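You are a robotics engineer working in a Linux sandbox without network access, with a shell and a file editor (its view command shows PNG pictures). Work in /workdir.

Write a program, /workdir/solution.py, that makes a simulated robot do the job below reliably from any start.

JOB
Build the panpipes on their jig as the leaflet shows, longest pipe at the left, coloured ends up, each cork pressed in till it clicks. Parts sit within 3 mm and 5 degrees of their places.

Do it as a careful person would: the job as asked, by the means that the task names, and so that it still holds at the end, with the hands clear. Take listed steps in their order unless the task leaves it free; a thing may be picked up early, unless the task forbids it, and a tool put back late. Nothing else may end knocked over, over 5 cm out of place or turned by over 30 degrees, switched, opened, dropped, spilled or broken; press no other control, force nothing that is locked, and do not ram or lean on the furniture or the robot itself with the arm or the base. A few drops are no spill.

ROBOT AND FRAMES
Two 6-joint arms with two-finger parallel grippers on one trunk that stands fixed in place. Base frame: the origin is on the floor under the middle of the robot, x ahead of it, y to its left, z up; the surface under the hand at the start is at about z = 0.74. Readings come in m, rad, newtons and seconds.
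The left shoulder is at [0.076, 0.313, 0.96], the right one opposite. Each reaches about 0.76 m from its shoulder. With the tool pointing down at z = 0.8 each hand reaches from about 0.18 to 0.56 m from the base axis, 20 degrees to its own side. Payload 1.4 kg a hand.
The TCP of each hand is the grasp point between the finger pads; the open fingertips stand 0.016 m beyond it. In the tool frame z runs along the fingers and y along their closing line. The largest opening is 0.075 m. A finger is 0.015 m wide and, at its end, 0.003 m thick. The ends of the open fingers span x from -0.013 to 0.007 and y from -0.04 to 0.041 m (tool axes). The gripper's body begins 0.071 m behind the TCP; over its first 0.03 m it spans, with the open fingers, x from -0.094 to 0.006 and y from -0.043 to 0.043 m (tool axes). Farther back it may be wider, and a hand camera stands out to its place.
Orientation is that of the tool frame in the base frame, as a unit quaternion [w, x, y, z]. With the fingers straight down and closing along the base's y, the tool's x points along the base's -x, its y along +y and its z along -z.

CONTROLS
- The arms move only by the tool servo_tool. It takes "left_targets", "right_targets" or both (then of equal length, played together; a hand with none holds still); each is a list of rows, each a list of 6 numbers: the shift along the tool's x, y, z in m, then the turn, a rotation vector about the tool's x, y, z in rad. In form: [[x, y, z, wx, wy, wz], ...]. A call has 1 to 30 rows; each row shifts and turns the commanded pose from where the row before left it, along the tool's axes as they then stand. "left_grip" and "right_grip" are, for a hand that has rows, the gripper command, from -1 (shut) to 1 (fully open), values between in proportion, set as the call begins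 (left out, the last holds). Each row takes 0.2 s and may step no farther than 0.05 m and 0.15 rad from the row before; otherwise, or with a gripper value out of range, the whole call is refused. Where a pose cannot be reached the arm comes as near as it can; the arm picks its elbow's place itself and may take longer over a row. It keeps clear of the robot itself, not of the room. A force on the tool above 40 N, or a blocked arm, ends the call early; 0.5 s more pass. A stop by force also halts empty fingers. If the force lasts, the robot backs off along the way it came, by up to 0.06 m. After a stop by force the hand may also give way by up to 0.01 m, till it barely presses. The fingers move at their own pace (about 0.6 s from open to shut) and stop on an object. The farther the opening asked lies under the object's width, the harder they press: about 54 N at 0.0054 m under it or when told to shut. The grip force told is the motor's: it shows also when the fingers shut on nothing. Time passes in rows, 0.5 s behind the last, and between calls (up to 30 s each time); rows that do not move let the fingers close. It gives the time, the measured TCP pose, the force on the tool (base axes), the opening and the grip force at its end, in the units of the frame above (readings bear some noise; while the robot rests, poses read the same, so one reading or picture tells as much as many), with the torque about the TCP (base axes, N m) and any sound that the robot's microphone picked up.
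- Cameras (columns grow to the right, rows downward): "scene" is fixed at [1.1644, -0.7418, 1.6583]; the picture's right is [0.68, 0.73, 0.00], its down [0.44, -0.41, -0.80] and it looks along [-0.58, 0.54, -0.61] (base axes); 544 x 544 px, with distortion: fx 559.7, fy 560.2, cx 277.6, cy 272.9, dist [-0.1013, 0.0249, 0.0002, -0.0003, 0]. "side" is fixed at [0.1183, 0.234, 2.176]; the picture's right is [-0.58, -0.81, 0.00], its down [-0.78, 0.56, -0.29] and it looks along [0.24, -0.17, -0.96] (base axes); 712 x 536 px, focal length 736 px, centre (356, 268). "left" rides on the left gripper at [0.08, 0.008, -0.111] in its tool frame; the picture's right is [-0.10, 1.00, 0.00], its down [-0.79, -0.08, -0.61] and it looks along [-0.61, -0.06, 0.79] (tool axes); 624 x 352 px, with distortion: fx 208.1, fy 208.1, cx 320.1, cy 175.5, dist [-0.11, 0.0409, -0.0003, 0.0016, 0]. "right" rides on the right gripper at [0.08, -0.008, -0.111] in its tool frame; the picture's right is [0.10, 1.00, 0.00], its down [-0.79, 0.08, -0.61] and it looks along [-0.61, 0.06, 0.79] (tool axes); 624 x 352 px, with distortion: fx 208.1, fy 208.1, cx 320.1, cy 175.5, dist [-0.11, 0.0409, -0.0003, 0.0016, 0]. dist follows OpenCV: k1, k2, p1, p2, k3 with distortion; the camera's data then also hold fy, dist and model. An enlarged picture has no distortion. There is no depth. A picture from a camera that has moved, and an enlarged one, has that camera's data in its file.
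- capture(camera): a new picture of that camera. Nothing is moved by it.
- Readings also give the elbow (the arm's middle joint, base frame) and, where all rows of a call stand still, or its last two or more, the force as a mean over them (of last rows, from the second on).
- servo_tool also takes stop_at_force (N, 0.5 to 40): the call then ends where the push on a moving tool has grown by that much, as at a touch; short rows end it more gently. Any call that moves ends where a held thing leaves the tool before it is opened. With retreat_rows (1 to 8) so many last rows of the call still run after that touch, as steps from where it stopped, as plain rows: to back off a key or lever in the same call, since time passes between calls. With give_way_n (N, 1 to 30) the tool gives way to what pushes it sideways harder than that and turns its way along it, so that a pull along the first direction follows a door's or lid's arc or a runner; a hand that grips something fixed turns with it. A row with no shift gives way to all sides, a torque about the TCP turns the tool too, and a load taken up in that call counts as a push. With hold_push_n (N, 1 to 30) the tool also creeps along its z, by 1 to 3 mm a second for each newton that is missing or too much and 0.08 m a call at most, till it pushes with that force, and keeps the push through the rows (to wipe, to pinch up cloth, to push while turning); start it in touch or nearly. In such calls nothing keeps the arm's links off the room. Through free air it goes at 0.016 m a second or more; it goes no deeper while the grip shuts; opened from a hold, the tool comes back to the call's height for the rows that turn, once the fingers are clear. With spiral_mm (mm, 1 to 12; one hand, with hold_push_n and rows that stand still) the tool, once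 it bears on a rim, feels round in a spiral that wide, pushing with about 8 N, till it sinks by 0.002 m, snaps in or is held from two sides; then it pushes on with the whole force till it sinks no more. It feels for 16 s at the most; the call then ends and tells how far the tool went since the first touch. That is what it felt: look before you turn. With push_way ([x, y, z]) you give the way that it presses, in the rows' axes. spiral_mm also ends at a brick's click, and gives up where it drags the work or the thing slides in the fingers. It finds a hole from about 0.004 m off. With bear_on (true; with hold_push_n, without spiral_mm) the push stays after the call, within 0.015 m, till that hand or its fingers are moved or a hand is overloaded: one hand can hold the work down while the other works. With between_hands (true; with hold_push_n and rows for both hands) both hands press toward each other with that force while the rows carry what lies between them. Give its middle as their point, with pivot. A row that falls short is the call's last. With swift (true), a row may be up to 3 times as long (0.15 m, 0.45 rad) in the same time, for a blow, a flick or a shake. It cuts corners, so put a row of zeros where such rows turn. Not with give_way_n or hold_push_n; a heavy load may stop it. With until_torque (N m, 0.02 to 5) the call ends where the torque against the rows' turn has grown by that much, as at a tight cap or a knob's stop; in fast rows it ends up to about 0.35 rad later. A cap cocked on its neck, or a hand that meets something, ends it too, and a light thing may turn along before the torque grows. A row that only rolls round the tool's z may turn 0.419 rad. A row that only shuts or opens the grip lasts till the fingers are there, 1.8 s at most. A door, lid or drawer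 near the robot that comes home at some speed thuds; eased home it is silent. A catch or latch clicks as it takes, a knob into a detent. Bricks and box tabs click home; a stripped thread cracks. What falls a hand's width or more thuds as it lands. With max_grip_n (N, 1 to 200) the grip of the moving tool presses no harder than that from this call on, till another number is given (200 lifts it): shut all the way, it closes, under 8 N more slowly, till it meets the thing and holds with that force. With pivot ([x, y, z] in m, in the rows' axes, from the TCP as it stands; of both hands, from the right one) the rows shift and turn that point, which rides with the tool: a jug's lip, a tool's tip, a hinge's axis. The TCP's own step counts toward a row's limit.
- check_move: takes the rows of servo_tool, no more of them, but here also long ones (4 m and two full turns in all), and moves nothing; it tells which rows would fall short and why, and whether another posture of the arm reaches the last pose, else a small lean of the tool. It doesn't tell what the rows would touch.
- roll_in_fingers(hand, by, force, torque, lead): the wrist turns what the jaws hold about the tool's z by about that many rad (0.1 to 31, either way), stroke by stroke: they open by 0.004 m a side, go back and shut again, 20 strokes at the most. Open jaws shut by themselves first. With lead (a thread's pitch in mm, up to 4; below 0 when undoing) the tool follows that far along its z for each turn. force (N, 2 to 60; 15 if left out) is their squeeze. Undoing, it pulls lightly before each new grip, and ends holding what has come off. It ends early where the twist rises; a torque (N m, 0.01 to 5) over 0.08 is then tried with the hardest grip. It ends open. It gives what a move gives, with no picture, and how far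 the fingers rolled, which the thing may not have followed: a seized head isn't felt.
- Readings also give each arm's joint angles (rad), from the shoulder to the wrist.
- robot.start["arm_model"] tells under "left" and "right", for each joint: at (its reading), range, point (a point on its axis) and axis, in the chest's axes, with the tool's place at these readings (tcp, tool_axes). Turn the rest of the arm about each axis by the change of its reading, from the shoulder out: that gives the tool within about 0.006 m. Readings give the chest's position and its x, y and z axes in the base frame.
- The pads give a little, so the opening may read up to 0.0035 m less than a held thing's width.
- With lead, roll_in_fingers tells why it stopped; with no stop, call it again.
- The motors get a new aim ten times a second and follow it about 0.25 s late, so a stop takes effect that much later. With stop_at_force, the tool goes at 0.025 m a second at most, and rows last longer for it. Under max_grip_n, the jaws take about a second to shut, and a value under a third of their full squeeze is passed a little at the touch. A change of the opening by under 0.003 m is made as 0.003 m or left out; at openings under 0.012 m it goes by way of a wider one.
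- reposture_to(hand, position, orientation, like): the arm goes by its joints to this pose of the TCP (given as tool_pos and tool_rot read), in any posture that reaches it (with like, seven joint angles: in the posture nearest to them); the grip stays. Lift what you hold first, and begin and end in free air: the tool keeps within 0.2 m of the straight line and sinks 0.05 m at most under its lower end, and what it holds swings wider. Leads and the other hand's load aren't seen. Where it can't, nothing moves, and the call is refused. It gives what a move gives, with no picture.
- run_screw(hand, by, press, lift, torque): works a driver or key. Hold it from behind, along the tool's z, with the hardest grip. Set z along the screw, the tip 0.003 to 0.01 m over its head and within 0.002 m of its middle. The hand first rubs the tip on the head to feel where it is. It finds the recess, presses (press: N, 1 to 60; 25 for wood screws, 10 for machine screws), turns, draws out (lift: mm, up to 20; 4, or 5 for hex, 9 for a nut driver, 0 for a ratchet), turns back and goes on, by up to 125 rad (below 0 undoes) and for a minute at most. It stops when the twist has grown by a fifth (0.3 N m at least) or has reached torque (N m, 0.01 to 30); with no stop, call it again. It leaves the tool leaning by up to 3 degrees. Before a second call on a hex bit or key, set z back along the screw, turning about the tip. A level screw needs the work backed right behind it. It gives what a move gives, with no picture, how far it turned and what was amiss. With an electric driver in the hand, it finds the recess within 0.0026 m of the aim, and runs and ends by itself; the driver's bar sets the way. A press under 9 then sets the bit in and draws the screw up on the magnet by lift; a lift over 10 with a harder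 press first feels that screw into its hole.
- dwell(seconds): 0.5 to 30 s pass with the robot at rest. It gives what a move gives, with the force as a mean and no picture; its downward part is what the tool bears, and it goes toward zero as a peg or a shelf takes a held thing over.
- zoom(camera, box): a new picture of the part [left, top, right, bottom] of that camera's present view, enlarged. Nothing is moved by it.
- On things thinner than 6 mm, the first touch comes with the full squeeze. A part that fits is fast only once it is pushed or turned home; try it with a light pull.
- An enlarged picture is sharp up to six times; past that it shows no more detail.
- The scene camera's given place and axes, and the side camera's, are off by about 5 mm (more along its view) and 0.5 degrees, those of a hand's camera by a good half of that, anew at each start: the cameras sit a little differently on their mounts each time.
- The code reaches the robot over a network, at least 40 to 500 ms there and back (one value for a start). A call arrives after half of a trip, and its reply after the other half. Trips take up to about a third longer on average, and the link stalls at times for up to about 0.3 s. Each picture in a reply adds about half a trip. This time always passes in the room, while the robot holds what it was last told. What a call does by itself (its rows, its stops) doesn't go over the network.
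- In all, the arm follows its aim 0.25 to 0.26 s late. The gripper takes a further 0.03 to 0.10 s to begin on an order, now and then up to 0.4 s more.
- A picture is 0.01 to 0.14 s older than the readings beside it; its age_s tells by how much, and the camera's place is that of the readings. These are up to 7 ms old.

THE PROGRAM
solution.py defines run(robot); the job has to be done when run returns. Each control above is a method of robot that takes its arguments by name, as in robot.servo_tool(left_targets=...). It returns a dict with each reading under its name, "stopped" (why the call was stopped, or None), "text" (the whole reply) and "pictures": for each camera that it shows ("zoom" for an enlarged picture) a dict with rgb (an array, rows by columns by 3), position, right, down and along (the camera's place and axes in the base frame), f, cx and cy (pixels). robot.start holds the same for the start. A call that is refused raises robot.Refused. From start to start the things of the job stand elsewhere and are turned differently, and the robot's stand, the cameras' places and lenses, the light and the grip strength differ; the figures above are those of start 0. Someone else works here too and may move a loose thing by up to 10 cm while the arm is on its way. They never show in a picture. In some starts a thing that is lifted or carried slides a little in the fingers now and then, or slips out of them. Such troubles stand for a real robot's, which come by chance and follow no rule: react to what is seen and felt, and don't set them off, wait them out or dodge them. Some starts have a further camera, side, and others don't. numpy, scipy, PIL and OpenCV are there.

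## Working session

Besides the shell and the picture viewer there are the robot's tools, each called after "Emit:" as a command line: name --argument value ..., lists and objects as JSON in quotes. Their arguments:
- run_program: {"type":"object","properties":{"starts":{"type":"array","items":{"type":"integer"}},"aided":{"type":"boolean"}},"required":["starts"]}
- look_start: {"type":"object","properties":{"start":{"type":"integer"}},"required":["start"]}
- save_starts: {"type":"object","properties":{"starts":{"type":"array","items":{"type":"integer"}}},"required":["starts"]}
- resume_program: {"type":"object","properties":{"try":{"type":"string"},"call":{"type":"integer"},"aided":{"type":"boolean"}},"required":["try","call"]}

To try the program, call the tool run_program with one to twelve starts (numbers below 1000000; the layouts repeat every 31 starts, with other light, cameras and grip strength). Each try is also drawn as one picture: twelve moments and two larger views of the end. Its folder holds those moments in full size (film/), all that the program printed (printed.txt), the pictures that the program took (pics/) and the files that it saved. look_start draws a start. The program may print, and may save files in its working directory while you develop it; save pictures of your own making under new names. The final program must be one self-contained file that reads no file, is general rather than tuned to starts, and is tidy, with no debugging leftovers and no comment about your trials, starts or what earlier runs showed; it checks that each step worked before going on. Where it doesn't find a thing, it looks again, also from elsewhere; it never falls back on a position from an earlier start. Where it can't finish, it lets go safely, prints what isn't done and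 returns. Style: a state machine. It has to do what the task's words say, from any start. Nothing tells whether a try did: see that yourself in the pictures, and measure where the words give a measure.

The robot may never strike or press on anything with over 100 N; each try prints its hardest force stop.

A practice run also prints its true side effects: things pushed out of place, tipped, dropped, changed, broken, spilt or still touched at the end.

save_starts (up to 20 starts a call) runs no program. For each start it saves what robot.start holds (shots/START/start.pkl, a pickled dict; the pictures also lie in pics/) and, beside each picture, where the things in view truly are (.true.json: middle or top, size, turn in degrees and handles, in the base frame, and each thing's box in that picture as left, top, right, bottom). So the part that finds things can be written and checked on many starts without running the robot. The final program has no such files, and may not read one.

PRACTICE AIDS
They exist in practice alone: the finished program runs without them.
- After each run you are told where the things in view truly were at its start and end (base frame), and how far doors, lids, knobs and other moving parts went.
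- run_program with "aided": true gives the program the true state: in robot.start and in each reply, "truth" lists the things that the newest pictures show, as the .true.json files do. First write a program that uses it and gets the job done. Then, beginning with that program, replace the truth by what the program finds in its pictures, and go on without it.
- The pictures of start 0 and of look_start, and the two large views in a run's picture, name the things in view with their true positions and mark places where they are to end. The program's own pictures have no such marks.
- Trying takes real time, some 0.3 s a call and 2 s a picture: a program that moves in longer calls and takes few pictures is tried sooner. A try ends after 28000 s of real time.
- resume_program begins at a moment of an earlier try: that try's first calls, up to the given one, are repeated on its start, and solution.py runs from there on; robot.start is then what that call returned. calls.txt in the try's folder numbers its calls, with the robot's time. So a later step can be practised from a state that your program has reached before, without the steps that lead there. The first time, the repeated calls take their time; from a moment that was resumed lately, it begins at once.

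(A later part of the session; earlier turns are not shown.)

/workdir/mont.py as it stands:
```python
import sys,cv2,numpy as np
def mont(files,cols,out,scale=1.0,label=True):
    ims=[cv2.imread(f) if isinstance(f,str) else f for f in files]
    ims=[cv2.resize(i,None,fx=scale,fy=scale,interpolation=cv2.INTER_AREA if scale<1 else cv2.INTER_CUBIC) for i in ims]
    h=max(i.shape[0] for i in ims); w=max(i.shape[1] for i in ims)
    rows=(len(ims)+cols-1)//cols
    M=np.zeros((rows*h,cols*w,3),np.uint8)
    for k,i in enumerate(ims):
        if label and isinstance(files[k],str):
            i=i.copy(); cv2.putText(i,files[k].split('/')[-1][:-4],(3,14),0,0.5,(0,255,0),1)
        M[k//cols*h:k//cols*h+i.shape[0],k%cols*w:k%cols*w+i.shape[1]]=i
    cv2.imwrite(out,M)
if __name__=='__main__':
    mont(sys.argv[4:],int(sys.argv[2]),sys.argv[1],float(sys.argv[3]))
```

View /workdir/v/a.png

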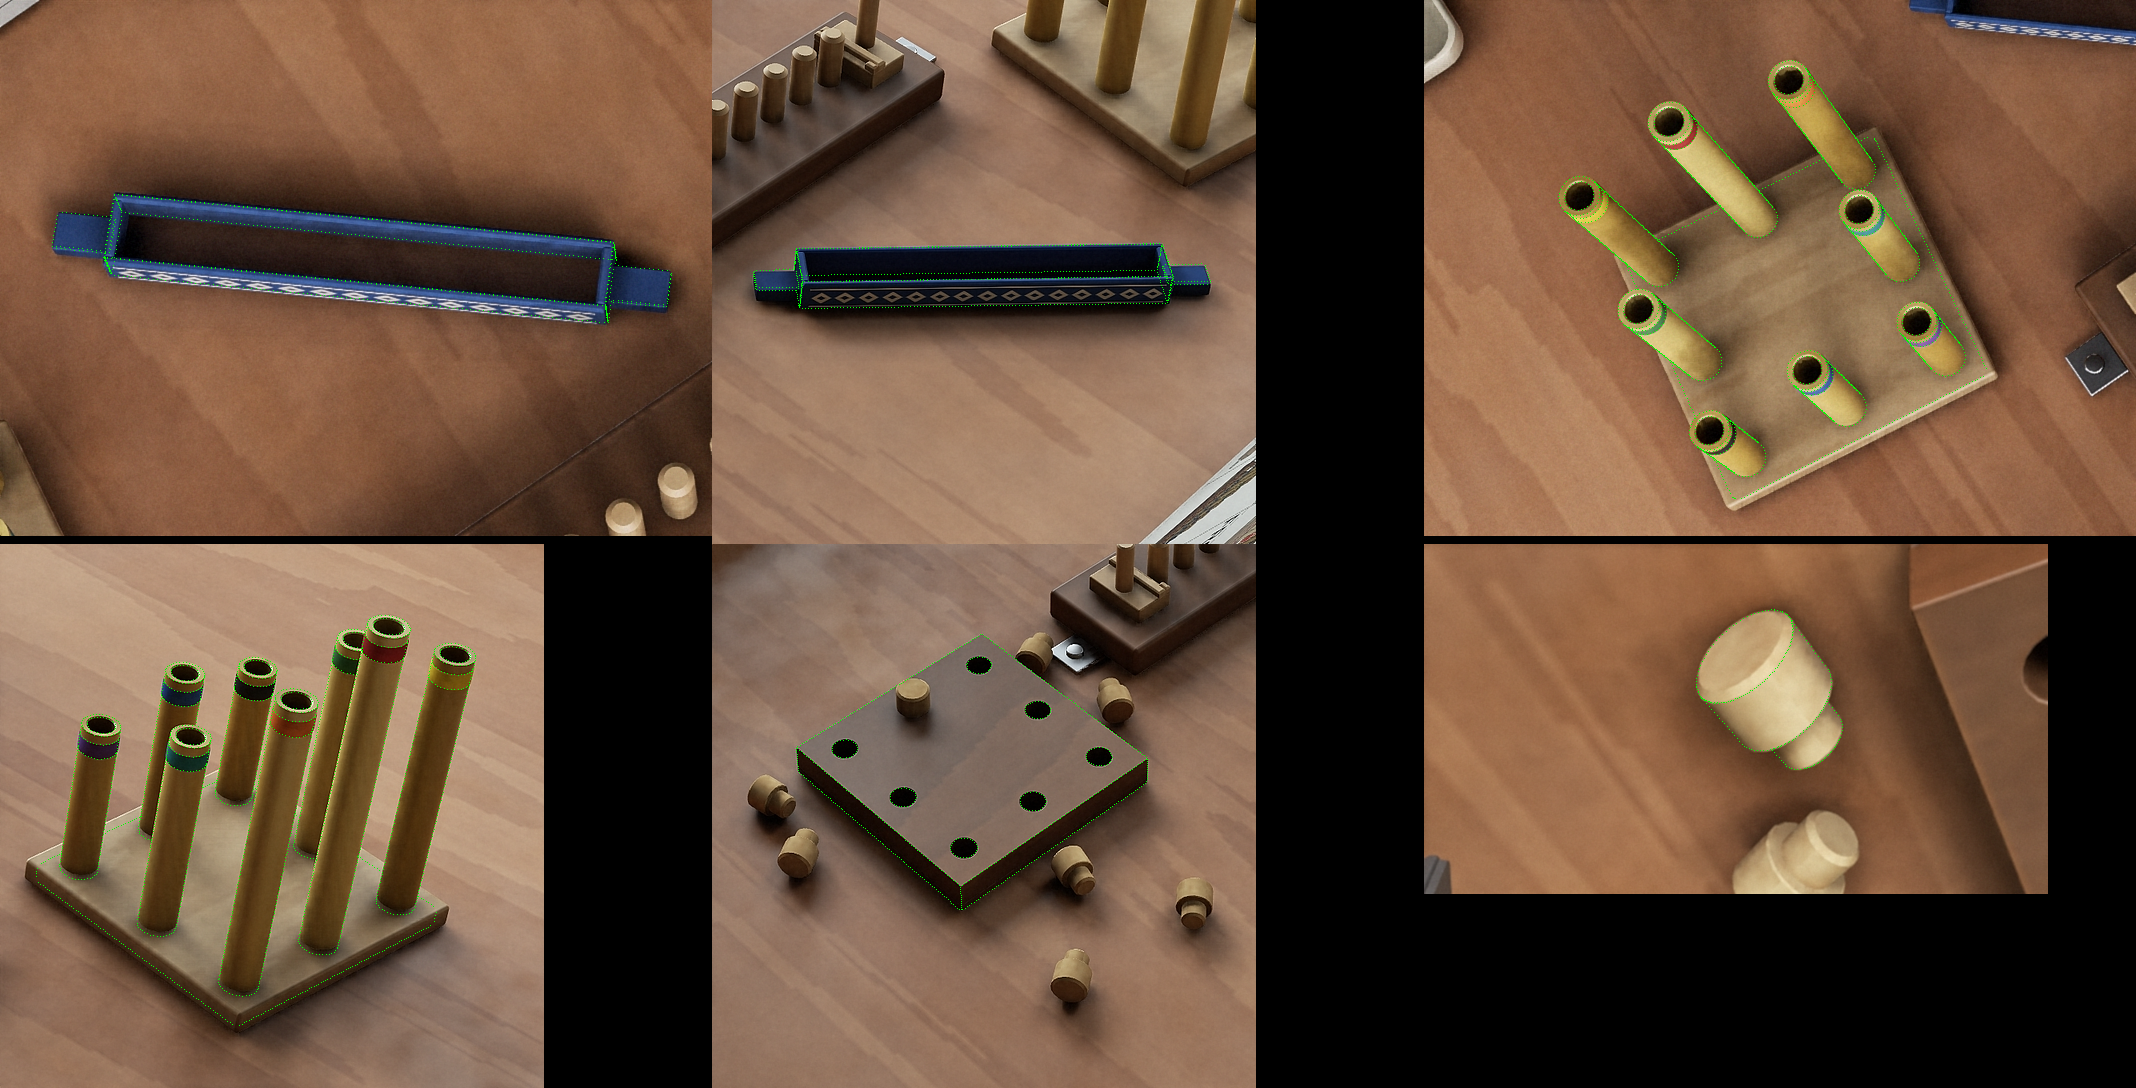

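```bash
cd /workdir; ls; wc -l src/*; cat src/10_math.py src/20_shape.py src/25_arm.py
```

```text
ba.py
dev.py
exp.py
jigm.py
kin.py
kinfit.py
mont.py
objm.py
ortho.py
pics
runs
shots
solution.py
src
start0
t.py
v
   90 src/10_math.py
  109 src/20_shape.py
   54 src/25_arm.py
   35 src/30_things.py
  195 src/40_vision.py
   96 src/base0.py
  579 total
import itertools

import cv2
import numpy as np
from scipy.spatial import ConvexHull
from scipy.spatial.transform import Rotation

MM = 0.001
DEG = np.pi / 180
EX, EY, EZ = np.eye(3)


# ---------------------------------------------------------------- rigid motions

def unit(v):
    v = np.asarray(v, float)
    return v / np.maximum(np.linalg.norm(v, axis=-1, keepdims=True), 1e-12)


def norm(v):
    return float(np.linalg.norm(v))


def rot(vector):
    return cv2.Rodrigues(np.asarray(vector, float))[0]


def rot_vector(R):
    return Rotation.from_matrix(R).as_rotvec()


def rot_between(a, b):
    """The shortest rotation that takes direction a to direction b."""
    axis = np.cross(a, b)
    return rot(unit(axis) * np.arctan2(norm(axis), np.dot(a, b)))


def pose(R=np.eye(3), p=(0, 0, 0)):
    T = np.eye(4)
    T[:3, :3], T[:3, 3] = R, p
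    return T


def flat_pose(x, y, z, yaw):
    return pose(rot(EZ * yaw), (x, y, z))


def shift(v):
    return pose(p=v)


def inv(T):
    return pose(T[:3, :3].T, -T[:3, :3].T @ T[:3, 3])


def apply(T, points):
    return np.asarray(points, float) @ T[:3, :3].T + T[:3, 3]


def to_pose(step):
    """Pose of a six-vector: shift, then rotation vector."""
    return pose(rot(step[3:]), step[:3])


def to_step(T):
    return np.r_[T[:3, 3], rot_vector(T[:3, :3])]


def adjoint(T):
    """Maps a small step from the frame T into the frame in which T is given."""
    R, p = T[:3, :3], T[:3, 3]
    return np.block([[R, np.cross(p, R.T).T], [np.zeros((3, 3)), R]])


def spread(shifts, turns):
    """Covariance of a step, from standard deviations in mm and degrees."""
    return np.diag(np.r_[np.ones(3) * shifts * MM, np.ones(3) * turns * DEG] ** 2)


def carry_spread(cov, T):
    A = adjoint(T)
    return A @ cov @ A.T


def yaw_of(v):
    return float(np.arctan2(v[1], v[0]))


def angle_between(a, b):
    return float(np.arctan2(norm(np.cross(a, b)), np.dot(a, b)))


# ---------------------------------------------------------------- shapes

class Shape:
    """A rigid thing: convex solids, and samples of the edges that show in pictures.

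    Sizes are given in mm. An edge sample is a row of: centre, tangent, the normals of
    the two faces that meet there, rounding radius, side (for a cylinder's outline), weight.
    """

    def __init__(self, step=2.5):
        self.step = step
        self.edges = np.zeros((0, 15))
        self.planes = np.zeros((0, 4))
        self.first_plane = []
        self.balls = np.zeros((0, 4))

    def _add_edges(self, centres, tangents, n1, n2, radius=0.0, side=0, weight=1.0):
        if weight > 0:
            n = len(centres)
            vectors = [np.broadcast_to(v, (n, 3)) for v in (centres * MM, tangents, n1, n2)]
            rows = np.hstack(vectors + [np.tile([radius * MM, side, weight], (n, 1))])
            self.edges = np.vstack([self.edges, rows])

    def line(self, a, b, n1, n2, **how):
        a, b = np.asarray(a, float), np.asarray(b, float)
        n = max(1, int(norm(b - a) / self.step + 0.37))
        self._add_edges(a + np.outer((np.arange(n) + 0.5) / n, b - a), unit(b - a), n1, n2, **how)

    def hull(self, corners):
        planes = ConvexHull(np.asarray(corners, float) * MM).equations
        planes = planes[np.unique(planes.round(5), axis=0, return_index=True)[1]]
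        self.first_plane.append(len(self.planes))
        self.planes = np.vstack([self.planes, planes])
        return self

    def box(self, low, high, rounding=0.0, weight=1.0, foot=0.4):
        """An upright box; its bottom edges, which lie in shade, count by the factor foot."""
        low, high = np.minimum(low, high).astype(float), np.maximum(low, high).astype(float)
        middle, half = (low + high) / 2, (high - low) / 2
        inner = half - rounding
        for k, s, t in itertools.product(range(3), (-1, 1), (-1, 1)):
            along, n1, n2 = np.eye(3)[k], s * np.eye(3)[k - 1], t * np.eye(3)[k - 2]
            centre = middle + (n1 + n2) * inner
            self.line(centre - along * inner, centre + along * inner, n1, n2, radius=rounding,
                      weight=weight * (foot if min(n1[2], n2[2]) < 0 else 1))
        corners = np.array(list(itertools.product((-1, 1), repeat=3)))
        return self.hull(middle + corners * (half - 0.3 * rounding))

    def circle(self, x, y, z, r, n1=(0, 1), n2=(0, 1), weight=1.0):
        """A level circle; the faces' normals are given as (outward, upward)."""
        n = max(8, int(2 * np.pi * r / self.step + 0.37))
        turn = (np.arange(n) + 0.5) * 2 * np.pi / n
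        out = np.c_[np.cos(turn), np.sin(turn), np.zeros(n)]
        self._add_edges(np.array([x, y, z]) + r * out, np.cross(EZ, out),
                        out * n1[0] + EZ * n1[1], out * n2[0] + EZ * n2[1], weight=weight)

    def round(self, x, y, r, low, high, chamfer=(0.0, 0.0), weight=1.0, foot=1.0):
        """An upright cylinder with chamfers at its bottom and top."""
        for side in (-1, 1):
            self.line((x, y, low + chamfer[0]), (x, y, high - chamfer[1]), EZ, EZ,
                      radius=r, side=side, weight=weight)
        rings = []
        for z, c, up, w in ((low, chamfer[0], -1, weight * foot), (high, chamfer[1], 1, weight)):
            slope = unit([1, up]) if c else (0, up)
            self.circle(x, y, z - up * c, r, (1, 0), slope, w)
            if c:
                self.circle(x, y, z, r - c, slope, (0, up), w)
            rings.append((z - up * c / 2, r - 0.1))
        turn = np.arange(16) * np.pi / 8
        return self.hull([(x + q * np.cos(a), y + q * np.sin(a), z) for z, q in rings for a in turn])

    def fill(self, low, high, radius, gap):
        """Balls that stand for a box (or a line) in clearance checks."""
        axes = [np.linspace(a, b, int(np.ceil(abs(b - a) / gap)) + 1) for a, b in zip(low, high)]
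        centres = np.array(list(itertools.product(*axes)))
        self.balls = np.vstack([self.balls, np.c_[centres, np.full(len(centres), radius)] * MM])
        return self

    def outline(self, eye):
        """Edge points, tangents, outward directions (zero at creases), weights and their validity."""
        e = self.edges
        centre, tangent, n1, n2 = e[:, 0:3], e[:, 3:6], e[:, 6:9], e[:, 9:12]
        radius, side, weight = e[:, 12:13], e[:, 13:14], e[:, 14]
        view = unit(eye - centre)
        front1, front2 = (n1 * view).sum(1) > 0, (n2 * view).sum(1) > 0
        across = unit(np.cross(tangent, view))
        bisector = unit(n1 + n2)
        tube = side[:, 0] != 0
        rim = tube | (front1 != front2)
        outward = across * np.where(tube[:, None], side, np.sign((across * bisector).sum(1, keepdims=True)))
        points = centre + radius * np.where(rim[:, None], outward, bisector)
        crease = ~tube & front1 & front2 & (radius[:, 0] < 1.3 * MM)
        return points, tangent, outward * rim[:, None], weight * np.where(rim, 1, 0.35), rim | crease

    def hides(self, points, eye, margin):
        """Which points the solids, grown by margin, hide from the eye."""
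        normals, offsets = self.planes[:, :3], self.planes[:, 3] - margin
        at_point, at_eye = points @ normals.T + offsets, eye @ normals.T + offsets
        cut = at_point / np.where(at_point == at_eye, 1e-12, at_point - at_eye)
        enter = np.maximum.reduceat(np.where(at_point > 0, np.where(at_eye > 0, 2, cut), 0), self.first_plane, 1)
        leave = np.minimum.reduceat(np.where((at_point <= 0) & (at_eye > 0), cut, 1), self.first_plane, 1)
        return (enter < leave).any(1)

    def distance(self, points):
        """A lower bound of each point's distance from the solids; negative inside."""
        heights = points @ self.planes[:, :3].T + self.planes[:, 3]
        return np.maximum.reduceat(heights, self.first_plane, 1).min(1)


# ---------------------------------------------------------------- the arms' geometry

HANDS = ("left", "right")
SIDE = {"left": 1, "right": -1}
UPPER_ARM, FOREARM, WRIST_LINK, SHOULDER_STEP = 0.264, np.array([0.245, 0, 0.06]), 0.074, 0.02
WRIST_TO_TCP = np.array([0.044, 0, 0.1663])
TOOL_AHEAD = np.array([[0, 0, 1.0], [0, 1, 0], [-1, 0, 0]])
TOOL_DOWN = np.diag([-1.0, 1, -1])
JOINT_LOW = np.array([-1.7, -0.9, 0.30, -1.535, -1.535, -2.059])
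JOINT_HIGH = np.array([1.7, 2.059, 2.85, 1.535, 1.535, 2.059])
JOINT_AXES = np.array([EZ, EY, EY, EY, EZ, EX])


def arm_base(hand):
    return np.array([0.06, 0.3 * SIDE[hand], 0.96])


def link_poses(hand, q):
    """The frames of the six joints and of the tool; q is in this file's own signs."""
    offsets = (arm_base(hand), EX * SHOULDER_STEP, EZ * UPPER_ARM, FOREARM, EX * WRIST_LINK, np.zeros(3))
    T, frames = np.eye(4), []
    for offset, axis, angle in zip(offsets, JOINT_AXES, q - np.array([0, 0, np.pi / 2, 0, 0, 0])):
        T = T @ pose(rot(axis * angle), offset)
        frames.append(T)
    return frames + [T @ pose(TOOL_AHEAD, TOOL_AHEAD @ WRIST_TO_TCP)]


def joint_angles(hand, T):
    """Joint angles for tool poses (..., 4, 4), and how far (rad) each lies inside the joints' ranges."""
    R = T[..., :3, :3]
    wrist = T[..., :3, 3] - R @ WRIST_TO_TCP - arm_base(hand)
    swing = np.arctan2(wrist[..., 1], wrist[..., 0])
    M = R @ TOOL_AHEAD.T
    c, s = np.cos(swing)[..., None], np.sin(swing)[..., None]
    out, across = c * M[..., 0, :] + s * M[..., 1, :], c * M[..., 1, :] - s * M[..., 0, :]
    pitch = np.arctan2(-M[..., 2, 0], out[..., 0])
    r = np.hypot(wrist[..., 0], wrist[..., 1]) - SHOULDER_STEP - WRIST_LINK * np.cos(pitch)
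    z = wrist[..., 2] + WRIST_LINK * np.sin(pitch)
    forearm = norm(FOREARM)
    cosine = (r * r + z * z - UPPER_ARM ** 2 - forearm ** 2) / (2 * UPPER_ARM * forearm)
    bend = np.arccos(np.clip(cosine, -1, 1))
    shoulder = np.arctan2(r, z) - np.arctan2(forearm * np.sin(bend), UPPER_ARM + forearm * np.cos(bend))
    elbow = bend + np.arctan2(FOREARM[2], FOREARM[0])
    q = np.stack([swing, shoulder, elbow, pitch - shoulder - elbow + np.pi / 2,
                  np.arcsin(np.clip(across[..., 0], -1, 1)), np.arctan2(-across[..., 2], across[..., 1])], -1)
    room = np.minimum(q - JOINT_LOW, JOINT_HIGH - q) * [1, 1, 0.6, 1, 1, 1]
    return q, room.min(-1) - 5 * np.maximum(cosine - 1, 0)


def tool_rotation(heading, tilt=0.0, lean=0.0):
    """Fingers down, the camera looking along heading; tilt swings the fingers that way, lean sideways."""
    return rot(EZ * heading) @ rot(EX * lean) @ rot(-EY * tilt) @ TOOL_DOWN
```

```bash
cd /workdir; cat src/30_things.py src/40_vision.py src/base0.py dev.py objm.py
```

```text
# ---------------------------------------------------------------- the things of the job (mm)

TABLE = 0.74
PITCH = 21.0
JIG_TOP, SEAT_TOP, LIP_TOP, PEG_TOP, POST_TOP = 20.0, 30.0, 33.4, 50.0, 62.0


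def peg_offset(k):
    """Where peg k (0 is the leftmost) stands along the jig, in mm."""
    return (3.5 - k) * PITCH


def make_jig():
    s = Shape()
    s.box((-34.7, -124, 0), (34.7, 124, JIG_TOP), 2.5, foot=0.15)
    s.fill((-32, -121, 17), (32, 121, 17), 3, 9)
    for k in range(8):
        s.round(0, peg_offset(k), 6, JIG_TOP, PEG_TOP, (0, 2), foot=0.4)
        s.fill((0, peg_offset(k), 26), (0, peg_offset(k), 46), 6, 7)
    for e in (-1, 1):
        s.box((-20, e * 83.4, JIG_TOP), (20, e * 108, SEAT_TOP), 1)
        s.box((-20, e * 87.5, SEAT_TOP), (20, e * 92.5, LIP_TOP), 0.7, weight=0.3)
        for f in (-1, 1):
            s.box((f * 14, e * 83.5, SEAT_TOP), (f * 20, e * 87.5, LIP_TOP), 0.7, weight=0.3)
        s.round(0, e * 100, 4.95, SEAT_TOP, POST_TOP, (0, 1), foot=0.2)
        s.fill((-17, e * 87, 30), (17, e * 105, 30), 3.5, 7).fill((0, e * 100, 36), (0, e * 100, 58), 5, 6)
        label = [(-35.1, e * y, z) for y, z in ((49.8, 4.1), (100.2, 4.1), (100.2, 15.7), (49.8, 15.7))]
        for a, b in zip(label, label[1:] + label[:1]):
            s.line(a, b, -EX, -EX, weight=4)
    return s


JIG = make_jig()


# ---------------------------------------------------------------- pictures and edge fitting

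class View:
    """A picture with its camera; blinds are (shape, pose in the camera's frame) that hide parts of it."""

    def __init__(self, picture, blinds=()):
        self.rgb = np.asarray(picture["rgb"])
        axes = np.array([picture["right"], picture["down"], picture["along"]], float).T
        self.pose = pose(Rotation.from_matrix(axes).as_matrix(), picture["position"])
        self.f, self.fy = picture["f"], picture.get("fy", picture["f"])
        self.centre = np.array([picture["cx"], picture["cy"]]) - 0.5
        self.lens = picture.get("dist")
        self.size = np.array(self.rgb.shape[1::-1])
        self.blinds = list(blinds)
        self._cache = {}

    def project(self, points):
        """Pixels of points given in the base frame, and their depths."""
        local = apply(inv(self.pose), points)
        depth = np.maximum(local[..., 2], 1e-3)
        x, y = local[..., 0] / depth, local[..., 1] / depth
        if self.lens is not None:
            k1, k2, p1, p2, k3 = self.lens
            r2 = np.minimum(x * x + y * y, 4.0)
            gain = 1 + r2 * (k1 + r2 * (k2 + r2 * k3))
            x, y = (x * gain + 2 * p1 * x * y + p2 * (r2 + 2 * x * x),
                    y * gain + 2 * p2 * x * y + p1 * (r2 + 2 * y * y))
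        return np.stack([x * self.f, y * self.fy], -1) + self.centre, depth

    def inside(self, pixels, border=3):
        return ((pixels > border) & (pixels < self.size - 1 - border)).all(-1)

    def colours(self):
        """Per pixel: log brightness, yellowness (cane, cork) and warmth (red against blue)."""
        if "colours" not in self._cache:
            r, g, b = np.log(cv2.GaussianBlur(self.rgb.astype(np.float32), (0, 0), 0.7) + 12).transpose(2, 0, 1)
            self._cache["colours"] = np.dstack([(r + g + b) / 3, g - (r + b) / 2, r - b])
        return self._cache["colours"]

    def gradients(self):
        """Gradients of the same three qualities, relative to the light round about."""
        if "gradients" not in self._cache:
            image = cv2.GaussianBlur(self.rgb.astype(np.float32), (0, 0), 0.6)
            light = cv2.GaussianBlur(image, (0, 0), 7) + 15
            mix = np.float32([[1 / 3, 1 / 3, 1 / 3], [-1.1, 2.2, -1.1], [0.6, 0, -0.6]])
            self._cache["gradients"] = [cv2.transform(cv2.Scharr(image, cv2.CV_32F, dx, 1 - dx) / (32 * light), mix)
                                        for dx in (1, 0)]
        return self._cache["gradients"]

    def edge_strength(self, pixels, normals):
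        """How strongly (0 to 1) an edge with the given normal shows at each pixel."""
        grid = pixels.astype(np.float32)
        gx, gy = (cv2.remap(g, grid, None, cv2.INTER_LINEAR) for g in self.gradients())
        nx, ny = normals[:, None, None, 0], normals[:, None, None, 1]
        across = ((gx * nx + gy * ny) ** 2).sum(-1)
        along = ((gx * ny - gy * nx) ** 2).sum(-1)
        return np.sqrt(across) * (across / (across + along + 1e-9)) ** 2

    def edge_maps(self, blur):
        """For eight directions of the normal: how near each pixel is to a clear edge."""
        if blur not in self._cache:
            gx, gy = (cv2.GaussianBlur(g, (0, 0), 0.6) for g in self.gradients())
            xx, xy, yy = (gx * gx).sum(-1), (gx * gy).sum(-1), (gy * gy).sum(-1)
            total = xx + yy + 1e-9
            clear = total / (total + CLEAR_EDGE ** 2)
            disc = cv2.getStructuringElement(cv2.MORPH_ELLIPSE, (2 * blur + 1, 2 * blur + 1))
            maps = []
            for a in np.arange(8) * np.pi / 8:
                c, s = np.float32([np.cos(a), np.sin(a)])
                agree = (c * c * xx + 2 * c * s * xy + s * s * yy) / total
                near = cv2.GaussianBlur(cv2.dilate(clear * agree ** 5, disc), (0, 0), 0.5 * blur + 0.3)
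                maps.append(near - 0.7 * cv2.blur(near, (25, 25)))
            self._cache[blur] = np.array(maps)
        return self._cache[blur]


CLEAR_EDGE = 0.035


class Outline:
    """The visible edge samples of a shape in one view, with their pixel motion per step of its pose."""

    def __init__(self, view, shape, T, others=(), border=3, limit=700):
        eye = view.pose[:3, 3]
        points, tangents, outward, weights, keep = shape.outline(apply(inv(T), eye))
        keep = np.flatnonzero(keep & view.inside(view.project(apply(T, points))[0], border))
        keep = keep[np.linspace(0, len(keep) - 1, min(len(keep), 2 * limit)).astype(int)]
        blinds = [(s, view.pose @ X, 1.5 * MM) for s, X in view.blinds]
        for other, X, margin in [(shape, T, -0.25 * MM)] + blinds + [(s, X, -0.2 * MM) for s, X in others]:
            if other.first_plane and len(keep):
                keep = keep[~other.hides(apply(inv(X) @ T, points[keep]), apply(inv(X), eye), margin)]
        self.view, self.index = view, keep
        self.points, self.weights = points[keep], weights[keep]
        self.pixels, depth = view.project(apply(T, self.points))
        moves = np.stack([view.project(apply(T, self.points + 1e-5 * e))[0] - self.pixels
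                          for e in np.eye(3)], -1) / 1e-5
        along = (moves @ tangents[keep][..., None])[..., 0]
        self.normals = unit(along[:, ::-1] * [1, -1])
        self.weights = self.weights * np.minimum(1, np.linalg.norm(along, axis=1) * depth / view.f * 1.5)
        self.moves = np.concatenate([moves, np.cross(self.points[:, None], moves)], -1)
        self.slopes = (self.normals[:, None] @ self.moves)[:, 0]

    def peaks(self, reach):
        """Offsets along each normal, and the strength of the edge crests found there."""
        offsets = np.arange(-reach - 1, reach + 1.1, 0.5)
        pixels = self.pixels[:, None] + offsets[:, None] * self.normals[:, None]
        sideways = self.normals[:, None, ::-1] * [1, -1]
        strength = sum(self.view.edge_strength(pixels + k * sideways, self.normals) for k in (-1.2, 0, 1.2)) / 3
        before, here, after = strength[:, :-4], strength[:, 2:-2], strength[:, 4:]
        crest = (here > strength[:, 1:-3]) & (here >= strength[:, 3:-1])
        fine = np.clip(0.5 * (before - after) / np.minimum(before - 2 * here + after, -1e-9), -0.5, 0.5)
        return offsets[2:-2] + fine, crest * here ** 2 / (here ** 2 + CLEAR_EDGE ** 2)


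class Fit:
    """A fitted pose, its covariance, the share of the outline found on edges, and how much was in view."""

    def __init__(self, T, cov, share=0.0, seen=0.0, information=np.zeros((6, 6))):
        self.pose, self.cov, self.share, self.seen, self.information = T, cov, share, seen, information


def match_edges(offsets, strength, expected, width):
    """Soft choice among the crests on each normal: (offset, confidence)."""
    votes = strength * np.exp(-0.5 * ((offsets - expected[:, None]) / width) ** 2)
    total = votes.sum(1)
    return (votes * offsets).sum(1) / (total + 1e-9), total / (total + 0.15)


def refine(shape, T, views, cov, others=(), anchor=None, widths=(3.0, 1.6, 0.9)):
    """Pull a shape's outline onto the nearest edges; cov is the uncertainty of the pose anchor."""
    anchor = T if anchor is None else anchor
    stiffness = np.linalg.inv(cov)
    for width in widths:
        outlines = [o for o in (Outline(v, shape, T, others) for v in views) if len(o.index)]
        if sum(len(o.index) for o in outlines) < 8:
            return Fit(anchor, cov)
        offsets, strength = (np.vstack(x) for x in zip(*[o.peaks(int(3 * width) + 1) for o in outlines]))
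        slopes = np.vstack([o.slopes for o in outlines])
        weights = np.concatenate([o.weights for o in outlines])
        trust = weights * min(1.0, 60 / weights.sum()) / (0.6 * width) ** 2
        drift, step = to_step(inv(anchor) @ T), np.zeros(6)
        for _ in range(8):
            found, sure = match_edges(offsets, strength, slopes @ step, width)
            information = slopes.T @ (slopes * (trust * sure)[:, None])
            step = np.linalg.solve(information + stiffness, slopes.T @ (trust * sure * found) - stiffness @ drift)
        T = T @ to_pose(step)
    on_edge = (strength * np.exp(-0.5 * (offsets - (slopes @ step)[:, None]) ** 2)).max(1)
    share = float(weights @ np.minimum(1, on_edge * 1.5) / weights.sum())
    return Fit(T, np.linalg.inv(information + stiffness), share, float(weights.sum()), information)


def search(shape, T, views, cov, others=(), tries=4):
    """Find a shape anywhere within the uncertainty cov of its pose T, then refine it."""
    rng = np.random.default_rng(0)
    outlines = [o for o in (Outline(v, shape, T, others, border=-25, limit=130) for v in views) if len(o.index)]
    if not outlines:
        return Fit(T, cov)
    root = np.linalg.cholesky(cov)
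    motion = np.vstack([o.slopes for o in outlines]) @ root
    pixels, axes = np.linalg.eigh(motion.T @ motion / len(motion))
    pixels, root = np.sqrt(np.maximum(pixels, 1e-6)), root @ axes

    def score(samples, blur):
        steps = samples @ root.T
        total = 0
        for o in outlines:
            at = (o.pixels + np.tensordot(steps, o.moves, (1, 2)) + 0.5).astype(int)
            direction = np.round(np.arctan2(o.normals[:, 1], o.normals[:, 0]) * 8 / np.pi).astype(int) % 8
            x, y = (np.clip(at[..., k], 0, o.view.size[k] - 1) for k in (0, 1))
            total = total + (o.view.edge_maps(blur)[direction, y, x] * (x == at[..., 0]) * (y == at[..., 1])) @ o.weights
        return total / sum(o.weights.sum() for o in outlines) - 0.002 * (samples ** 2).sum(1)

    def best_apart(samples, values, count, apart):
        chosen = []
        for k in np.argsort(-values)[:600]:
            if all(norm((samples[k] - samples[j]) * pixels) > apart for j in chosen):
                chosen.append(k)
                if len(chosen) == count:
                    break
        return samples[chosen], values[chosen]

    samples = rng.normal(size=(int(np.clip(np.prod(1 + pixels / 1.5) * 6, 100, 8000)), 6)) * 1.15
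    samples[0] = 0
    samples, values = best_apart(samples, score(samples, 3), 24, 3.0)
    for blur, stride in ((3, 3.0), (3, 2.0), (1, 1.5), (1, 1.0), (1, 0.6)):
        moved = samples[:, None] + rng.normal(size=(len(samples), 60, 6)) * np.minimum(0.6, stride / pixels)
        moved[:, 0] = samples
        values = score(moved.reshape(-1, 6), blur).reshape(len(samples), -1)
        samples, values = moved[np.arange(len(samples)), values.argmax(1)], values.max(1)
    samples, values = best_apart(samples, values, tries, 2.0)
    fits = [refine(shape, T @ to_pose(root @ s), views, cov, others, anchor=T)
            for s, value in zip(samples, values) if value > 0.7 * values[0] or value == values[0]]
    return max(fits, key=lambda fit: fit.share)
import time
import numpy as np, cv2, pickle
from scipy.spatial.transform import Rotation as Rot
np.set_printoptions(precision=4,suppress=True,linewidth=200)
def rotvec(v): return cv2.Rodrigues(np.asarray(v,float))[0]
def logrot(R): return Rot.from_matrix(R).as_rotvec()
def pose(R=np.eye(3),p=(0,0,0)):
    T=np.eye(4); T[:3,:3]=R; T[:3,3]=p; return T
def inv(T): return pose(T[:3,:3].T,-T[:3,:3].T@T[:3,3])
def unit(v): v=np.asarray(v,float); return v/np.linalg.norm(v)
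def Rx(a): return rotvec([a,0,0])
def Ry(a): return rotvec([0,a,0])
def Rz(a): return rotvec([0,0,a])
def read_pose(r,h):
    w,x,y,z=r[h+'_tool_rot']
    return pose(Rot.from_quat([x,y,z,w]).as_matrix(),r[h+'_tool_pos'])
DOWN=np.diag([-1.,1,-1])
def tool_rot(az,tilt=0,side=0):
    return Rz(np.radians(az))@Rx(np.radians(side))@Ry(-np.radians(tilt))@DOWN
BASE={'left':np.array([0.06,0.3,0.96]),'right':np.array([0.06,-0.3,0.96])}
L1,L2,A2=0.264,np.hypot(0.245,0.06),np.arctan2(0.06,0.245)
FLAT=np.array([[0,0,1.],[0,1,0],[-1,0,0]])
LO=np.array([-2.58,-1.53,0.035,-1.535,-1.535,-2.059]); HI=np.array([2.58,2.059,2.85,1.535,1.535,2.059])
def fk(h,a):
    R1=Rz(a[0]); p=BASE[h]+R1@[0.02,0,0]
    R=R1@Ry(a[1]); p=p+R@[0,0,L1]
    R=R@Ry(a[2]-np.pi/2); p=p+R@[0.245,0,0.06]
    R=R@Ry(a[3]); p=p+R@[0.074,0,0]
    R=R@Rz(a[4])@Rx(a[5])@FLAT
    return pose(R,p+R@[0.044,0,0.1663])
def ik(h,T):
    R=T[:3,:3]; W=T[:3,3]-R@[0.044,0,0.1663]-BASE[h]
    a1=np.arctan2(W[1],W[0]); M=Rz(-a1)@R@FLAT.T
    a5=np.arcsin(np.clip(M[1,0],-1,1)); pitch=np.arctan2(-M[2,0],M[0,0]); a6=np.arctan2(-M[1,2],M[1,1])
    r=np.hypot(W[0],W[1])-0.02-0.074*np.cos(pitch); z=W[2]+0.074*np.sin(pitch)
    d=np.hypot(r,z); c=(d*d-L1*L1-L2*L2)/(2*L1*L2)
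    if abs(c)>1: return None
    b=np.arccos(c); a2=np.arctan2(r,z)-np.arctan2(L2*np.sin(b),L1+L2*c); a3=b+A2
    a=np.array([a1,a2,a3,pitch-a2-a3+np.pi/2,a5,a6])
    return a if np.all(a>LO) and np.all(a<HI) else None
def joints(r,h):
    q=np.array(r[h+'_joint angles'])[[0,1,3,4,5,6]]; s=1 if h=='right' else -1
    return np.array([s*q[0],q[1],q[2],q[3],-s*(q[4]-np.pi/2),s*q[5]])
CAM={h:pose(np.array([unit(r),unit(d),unit(a)]).T,p) for h,p,r,d,a in (('left',[0.08,0.008,-0.111],[-0.1,1,0],[-0.79,-0.08,-0.61],[-0.61,-0.06,0.79]),('right',[0.08,-0.008,-0.111],[0.1,1,0],[-0.79,0.08,-0.61],[-0.61,0.06,0.79]))}
def project(pic,P):
    P=np.asarray(P,float)
    d=P-np.asarray(pic['position'])
    z=d@np.asarray(pic['along']); x=d@np.asarray(pic['right'])/z; y=d@np.asarray(pic['down'])/z
    if 'dist' in pic:
        k1,k2,p1,p2,k3=pic['dist']; r2=x*x+y*y; g=1+k1*r2+k2*r2*r2+k3*r2**3
        x,y=x*g+2*p1*x*y+p2*(r2+2*x*x),y*g+p1*(r2+2*y*y)+2*p2*x*y
    return np.stack([pic['cx']+pic['f']*x,pic['cy']+pic.get('fy',pic['f'])*y],-1)
class Bot:
    def __init__(s,robot):
        s.robot=robot; s.r=robot.start; s.log=[]; s.n=0; s.start=robot.start
    def T(s,h): return read_pose(s.r,h)
    def servo(s,h,rows,grip=None,**k):
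        if grip is not None: k[h+'_grip']=float(grip)
        s.r=s.robot.servo_tool(**{h+'_targets':[[float(x) for x in r] for r in rows]},**k)
        if s.r['stopped']: print('STOP',s.r['stopped'])
        return s.r
    def play(s,h,Ts,**k):
        C=s.T(h); rows=[]
        for T in Ts:
            D=inv(C)@T; rows.append(np.r_[D[:3,3],logrot(D[:3,:3])]); C=T
        for i in range(0,len(rows),30):
            s.servo(h,rows[i:i+30],**k)
            if s.r['stopped']: break
    def jmove(s,h,T,step=0.04,**k):
        a=ik(h,s.T(h)); b=ik(h,T)
        if a is None: a=joints(s.r,h)
        assert b is not None,'unreachable'
        n=1
        while True:
            Ts=[fk(h,a+(b-a)*t) for t in np.linspace(0,1,n+1)]
            if all(np.linalg.norm((inv(A)@B)[:3,3])<step and np.linalg.norm(logrot((inv(A)@B)[:3,:3]))<step*3 for A,B in zip(Ts,Ts[1:])): break
            n+=1
        s.play(h,Ts[1:],**k)
    def line(s,h,T,step=0.02,**k):
        A=s.T(h); w=logrot(A[:3,:3].T@T[:3,:3]); d=T[:3,3]-A[:3,3]
        n=int(max(np.linalg.norm(d)/step,np.linalg.norm(w)/(step*3)))+1
        s.play(h,[pose(A[:3,:3]@rotvec(w*t),A[:3,3]+d*t) for t in np.arange(1,n+1)/n],**k)
    def keep(s,p,cam,tag):
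        s.n+=1
        s.log.append(dict(n=s.n,cam=cam,tag=tag,pic={a:b for a,b in p.items() if a!='rgb'},r={a:b for a,b in s.r.items() if a not in('pictures','arm_model')}))
        pickle.dump(s.log,open('log.pkl','wb'))
        return p
    def cap(s,cam,tag=''): return s.keep(s.robot.capture(camera=cam)['pictures'][cam],cam,tag)
    def zoom(s,cam,box,tag=''): return s.keep(s.robot.zoom(camera=cam,box=[int(b) for b in box])['pictures']['zoom'],cam,tag)
    def zoom_at(s,cam,P,k,tag=''):
        p=dict(s.start['pictures'][cam])
        if cam in CAM:
            C=s.T(cam)@CAM[cam]; p.update(position=C[:3,3],right=C[:3,0],down=C[:3,1],along=C[:3,2])
        H,W=p['rgb'].shape[:2]; u,v=project(p,P); w,hh=W/k/2,H/k/2
        u=np.clip(u,w,W-w); v=np.clip(v,hh,H-hh)
        return s.zoom(cam,[u-w,v-hh,u+w,v+hh],tag)
import glob,json,pickle,os,sys,time
for f in sorted(glob.glob('/workdir/src/[0-9]*.py')):
    if int(os.path.basename(f)[:2])<90: exec(compile(open(f).read(),f,'exec'))
from mont import mont
np.set_printoptions(precision=3,suppress=True,linewidth=200)
def loadpic(png):
    p=json.load(open(png[:-4]+'.json')); p['rgb']=cv2.imread(png)[:,:,::-1].copy(); return p
def runpics(run):
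    fs=[f for f in sorted(glob.glob(f'/workdir/runs/{run}/pics/*.png'),key=lambda f:int(os.path.basename(f).split('_')[0])) if not os.path.basename(f).startswith('000')]
    return fs
def draw(view,items,k=1,text=None):
    im=cv2.resize(view.rgb[:,:,::-1].copy(),None,fx=k,fy=k,interpolation=cv2.INTER_CUBIC)
    cols=[(0,255,0),(255,0,255),(255,255,0),(0,255,255),(255,0,0),(0,0,255)]
    for j,(s,T) in enumerate(items):
        o=Outline(view,s,T,[x for i,x in enumerate(items) if i!=j],limit=3000)
        for p in o.pixels:
            q=np.round((p+0.5)*k-0.5).astype(int); im[q[1],q[0]]=cols[j%6]
            if k>1: im[q[1]:q[1]+2,q[0]:q[0]+2]=cols[j%6]
    if text: cv2.putText(im,text,(3,14),0,0.5,(255,255,255),3); cv2.putText(im,text,(3,14),0,0.5,(0,0,0),1)
    return im
def ray(v,u,w):
    return v.pose[:3,3], unit(v.pose[:3,:3]@[(u-v.centre[0])/v.f,(w-v.centre[1])/v.fy,1])
def tri(*rs):
    A=sum(np.eye(3)-np.outer(d,d) for o,d in rs); b=sum((np.eye(3)-np.outer(d,d))@o for o,d in rs); return np.linalg.solve(A,b)
def band(g,step=2.5,tabs=False):
    s=Shape(step); L,W,H,t,r=g['L'],g['W'],g['H'],g['t'],g['r']
    for e in (-1,1):
        s.box((e*(W-t),-L,0),(e*W,L,H),r)
        s.box((-W+t,e*(L-t),0),(W-t,e*L,H),r)
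        if tabs: s.box((-g['tw'],e*L,g['t0']),(g['tw'],e*g['tl'],g['t1']),r)
    return s
B0=dict(L=87,W=13.5,H=16,t=3,r=0.7,tw=7,t0=5,t1=11,tl=107)
def strap(g,step=2.5): return band(g,step,True)
def cork(g,step=1.5):
    s=Shape(step); s.round(0,0,g['R'],0,g['H'],(g['c0'],g['c1'])); s.round(0,0,g['r'],-g['h'],0,(g['c2'],0)); return s
C0=dict(R=9,H=13,c0=0.8,c1=0.8,r=6,h=9,c2=0.8)
PL={(52,52):138,(52,0):172,(52,-52):154,(0,52):117,(0,-52):105,(-52,52):73,(-52,0):90,(-52,-52):81}
def stand(g,step=3):
    s=Shape(step); s.box((-g['a'],-g['a'],0),(g['a'],g['a'],g['h']),g['br'])
    for (x,y),L in PL.items():
        L=g[f'L{L}']+12
        s.round(x,y,g['R'],g['h'],L,foot=0.3); s.circle(x,y,L,g['r'])
        for z in (g['z0'],g['z1']): s.circle(x,y,L-z,g['R'],(1,0),(1,0),weight=2)
    return s
S0=dict(a=65,h=12,br=2,R=9,r=6.3,z0=4,z1=11,**{f'L{L}':L for L in PL.values()})
def block(g,step=2.5):
    s=Shape(step); s.box((-g['a'],-g['a'],0),(g['a'],g['a'],g['h']),0.3)
    for x,y in PL:
        if (x,y)!=(-52,0): s.circle(x/52*47,y/52*47,g['h'],g['r'],weight=4)
    return s
K0=dict(a=65,h=18,r=6.5)
```

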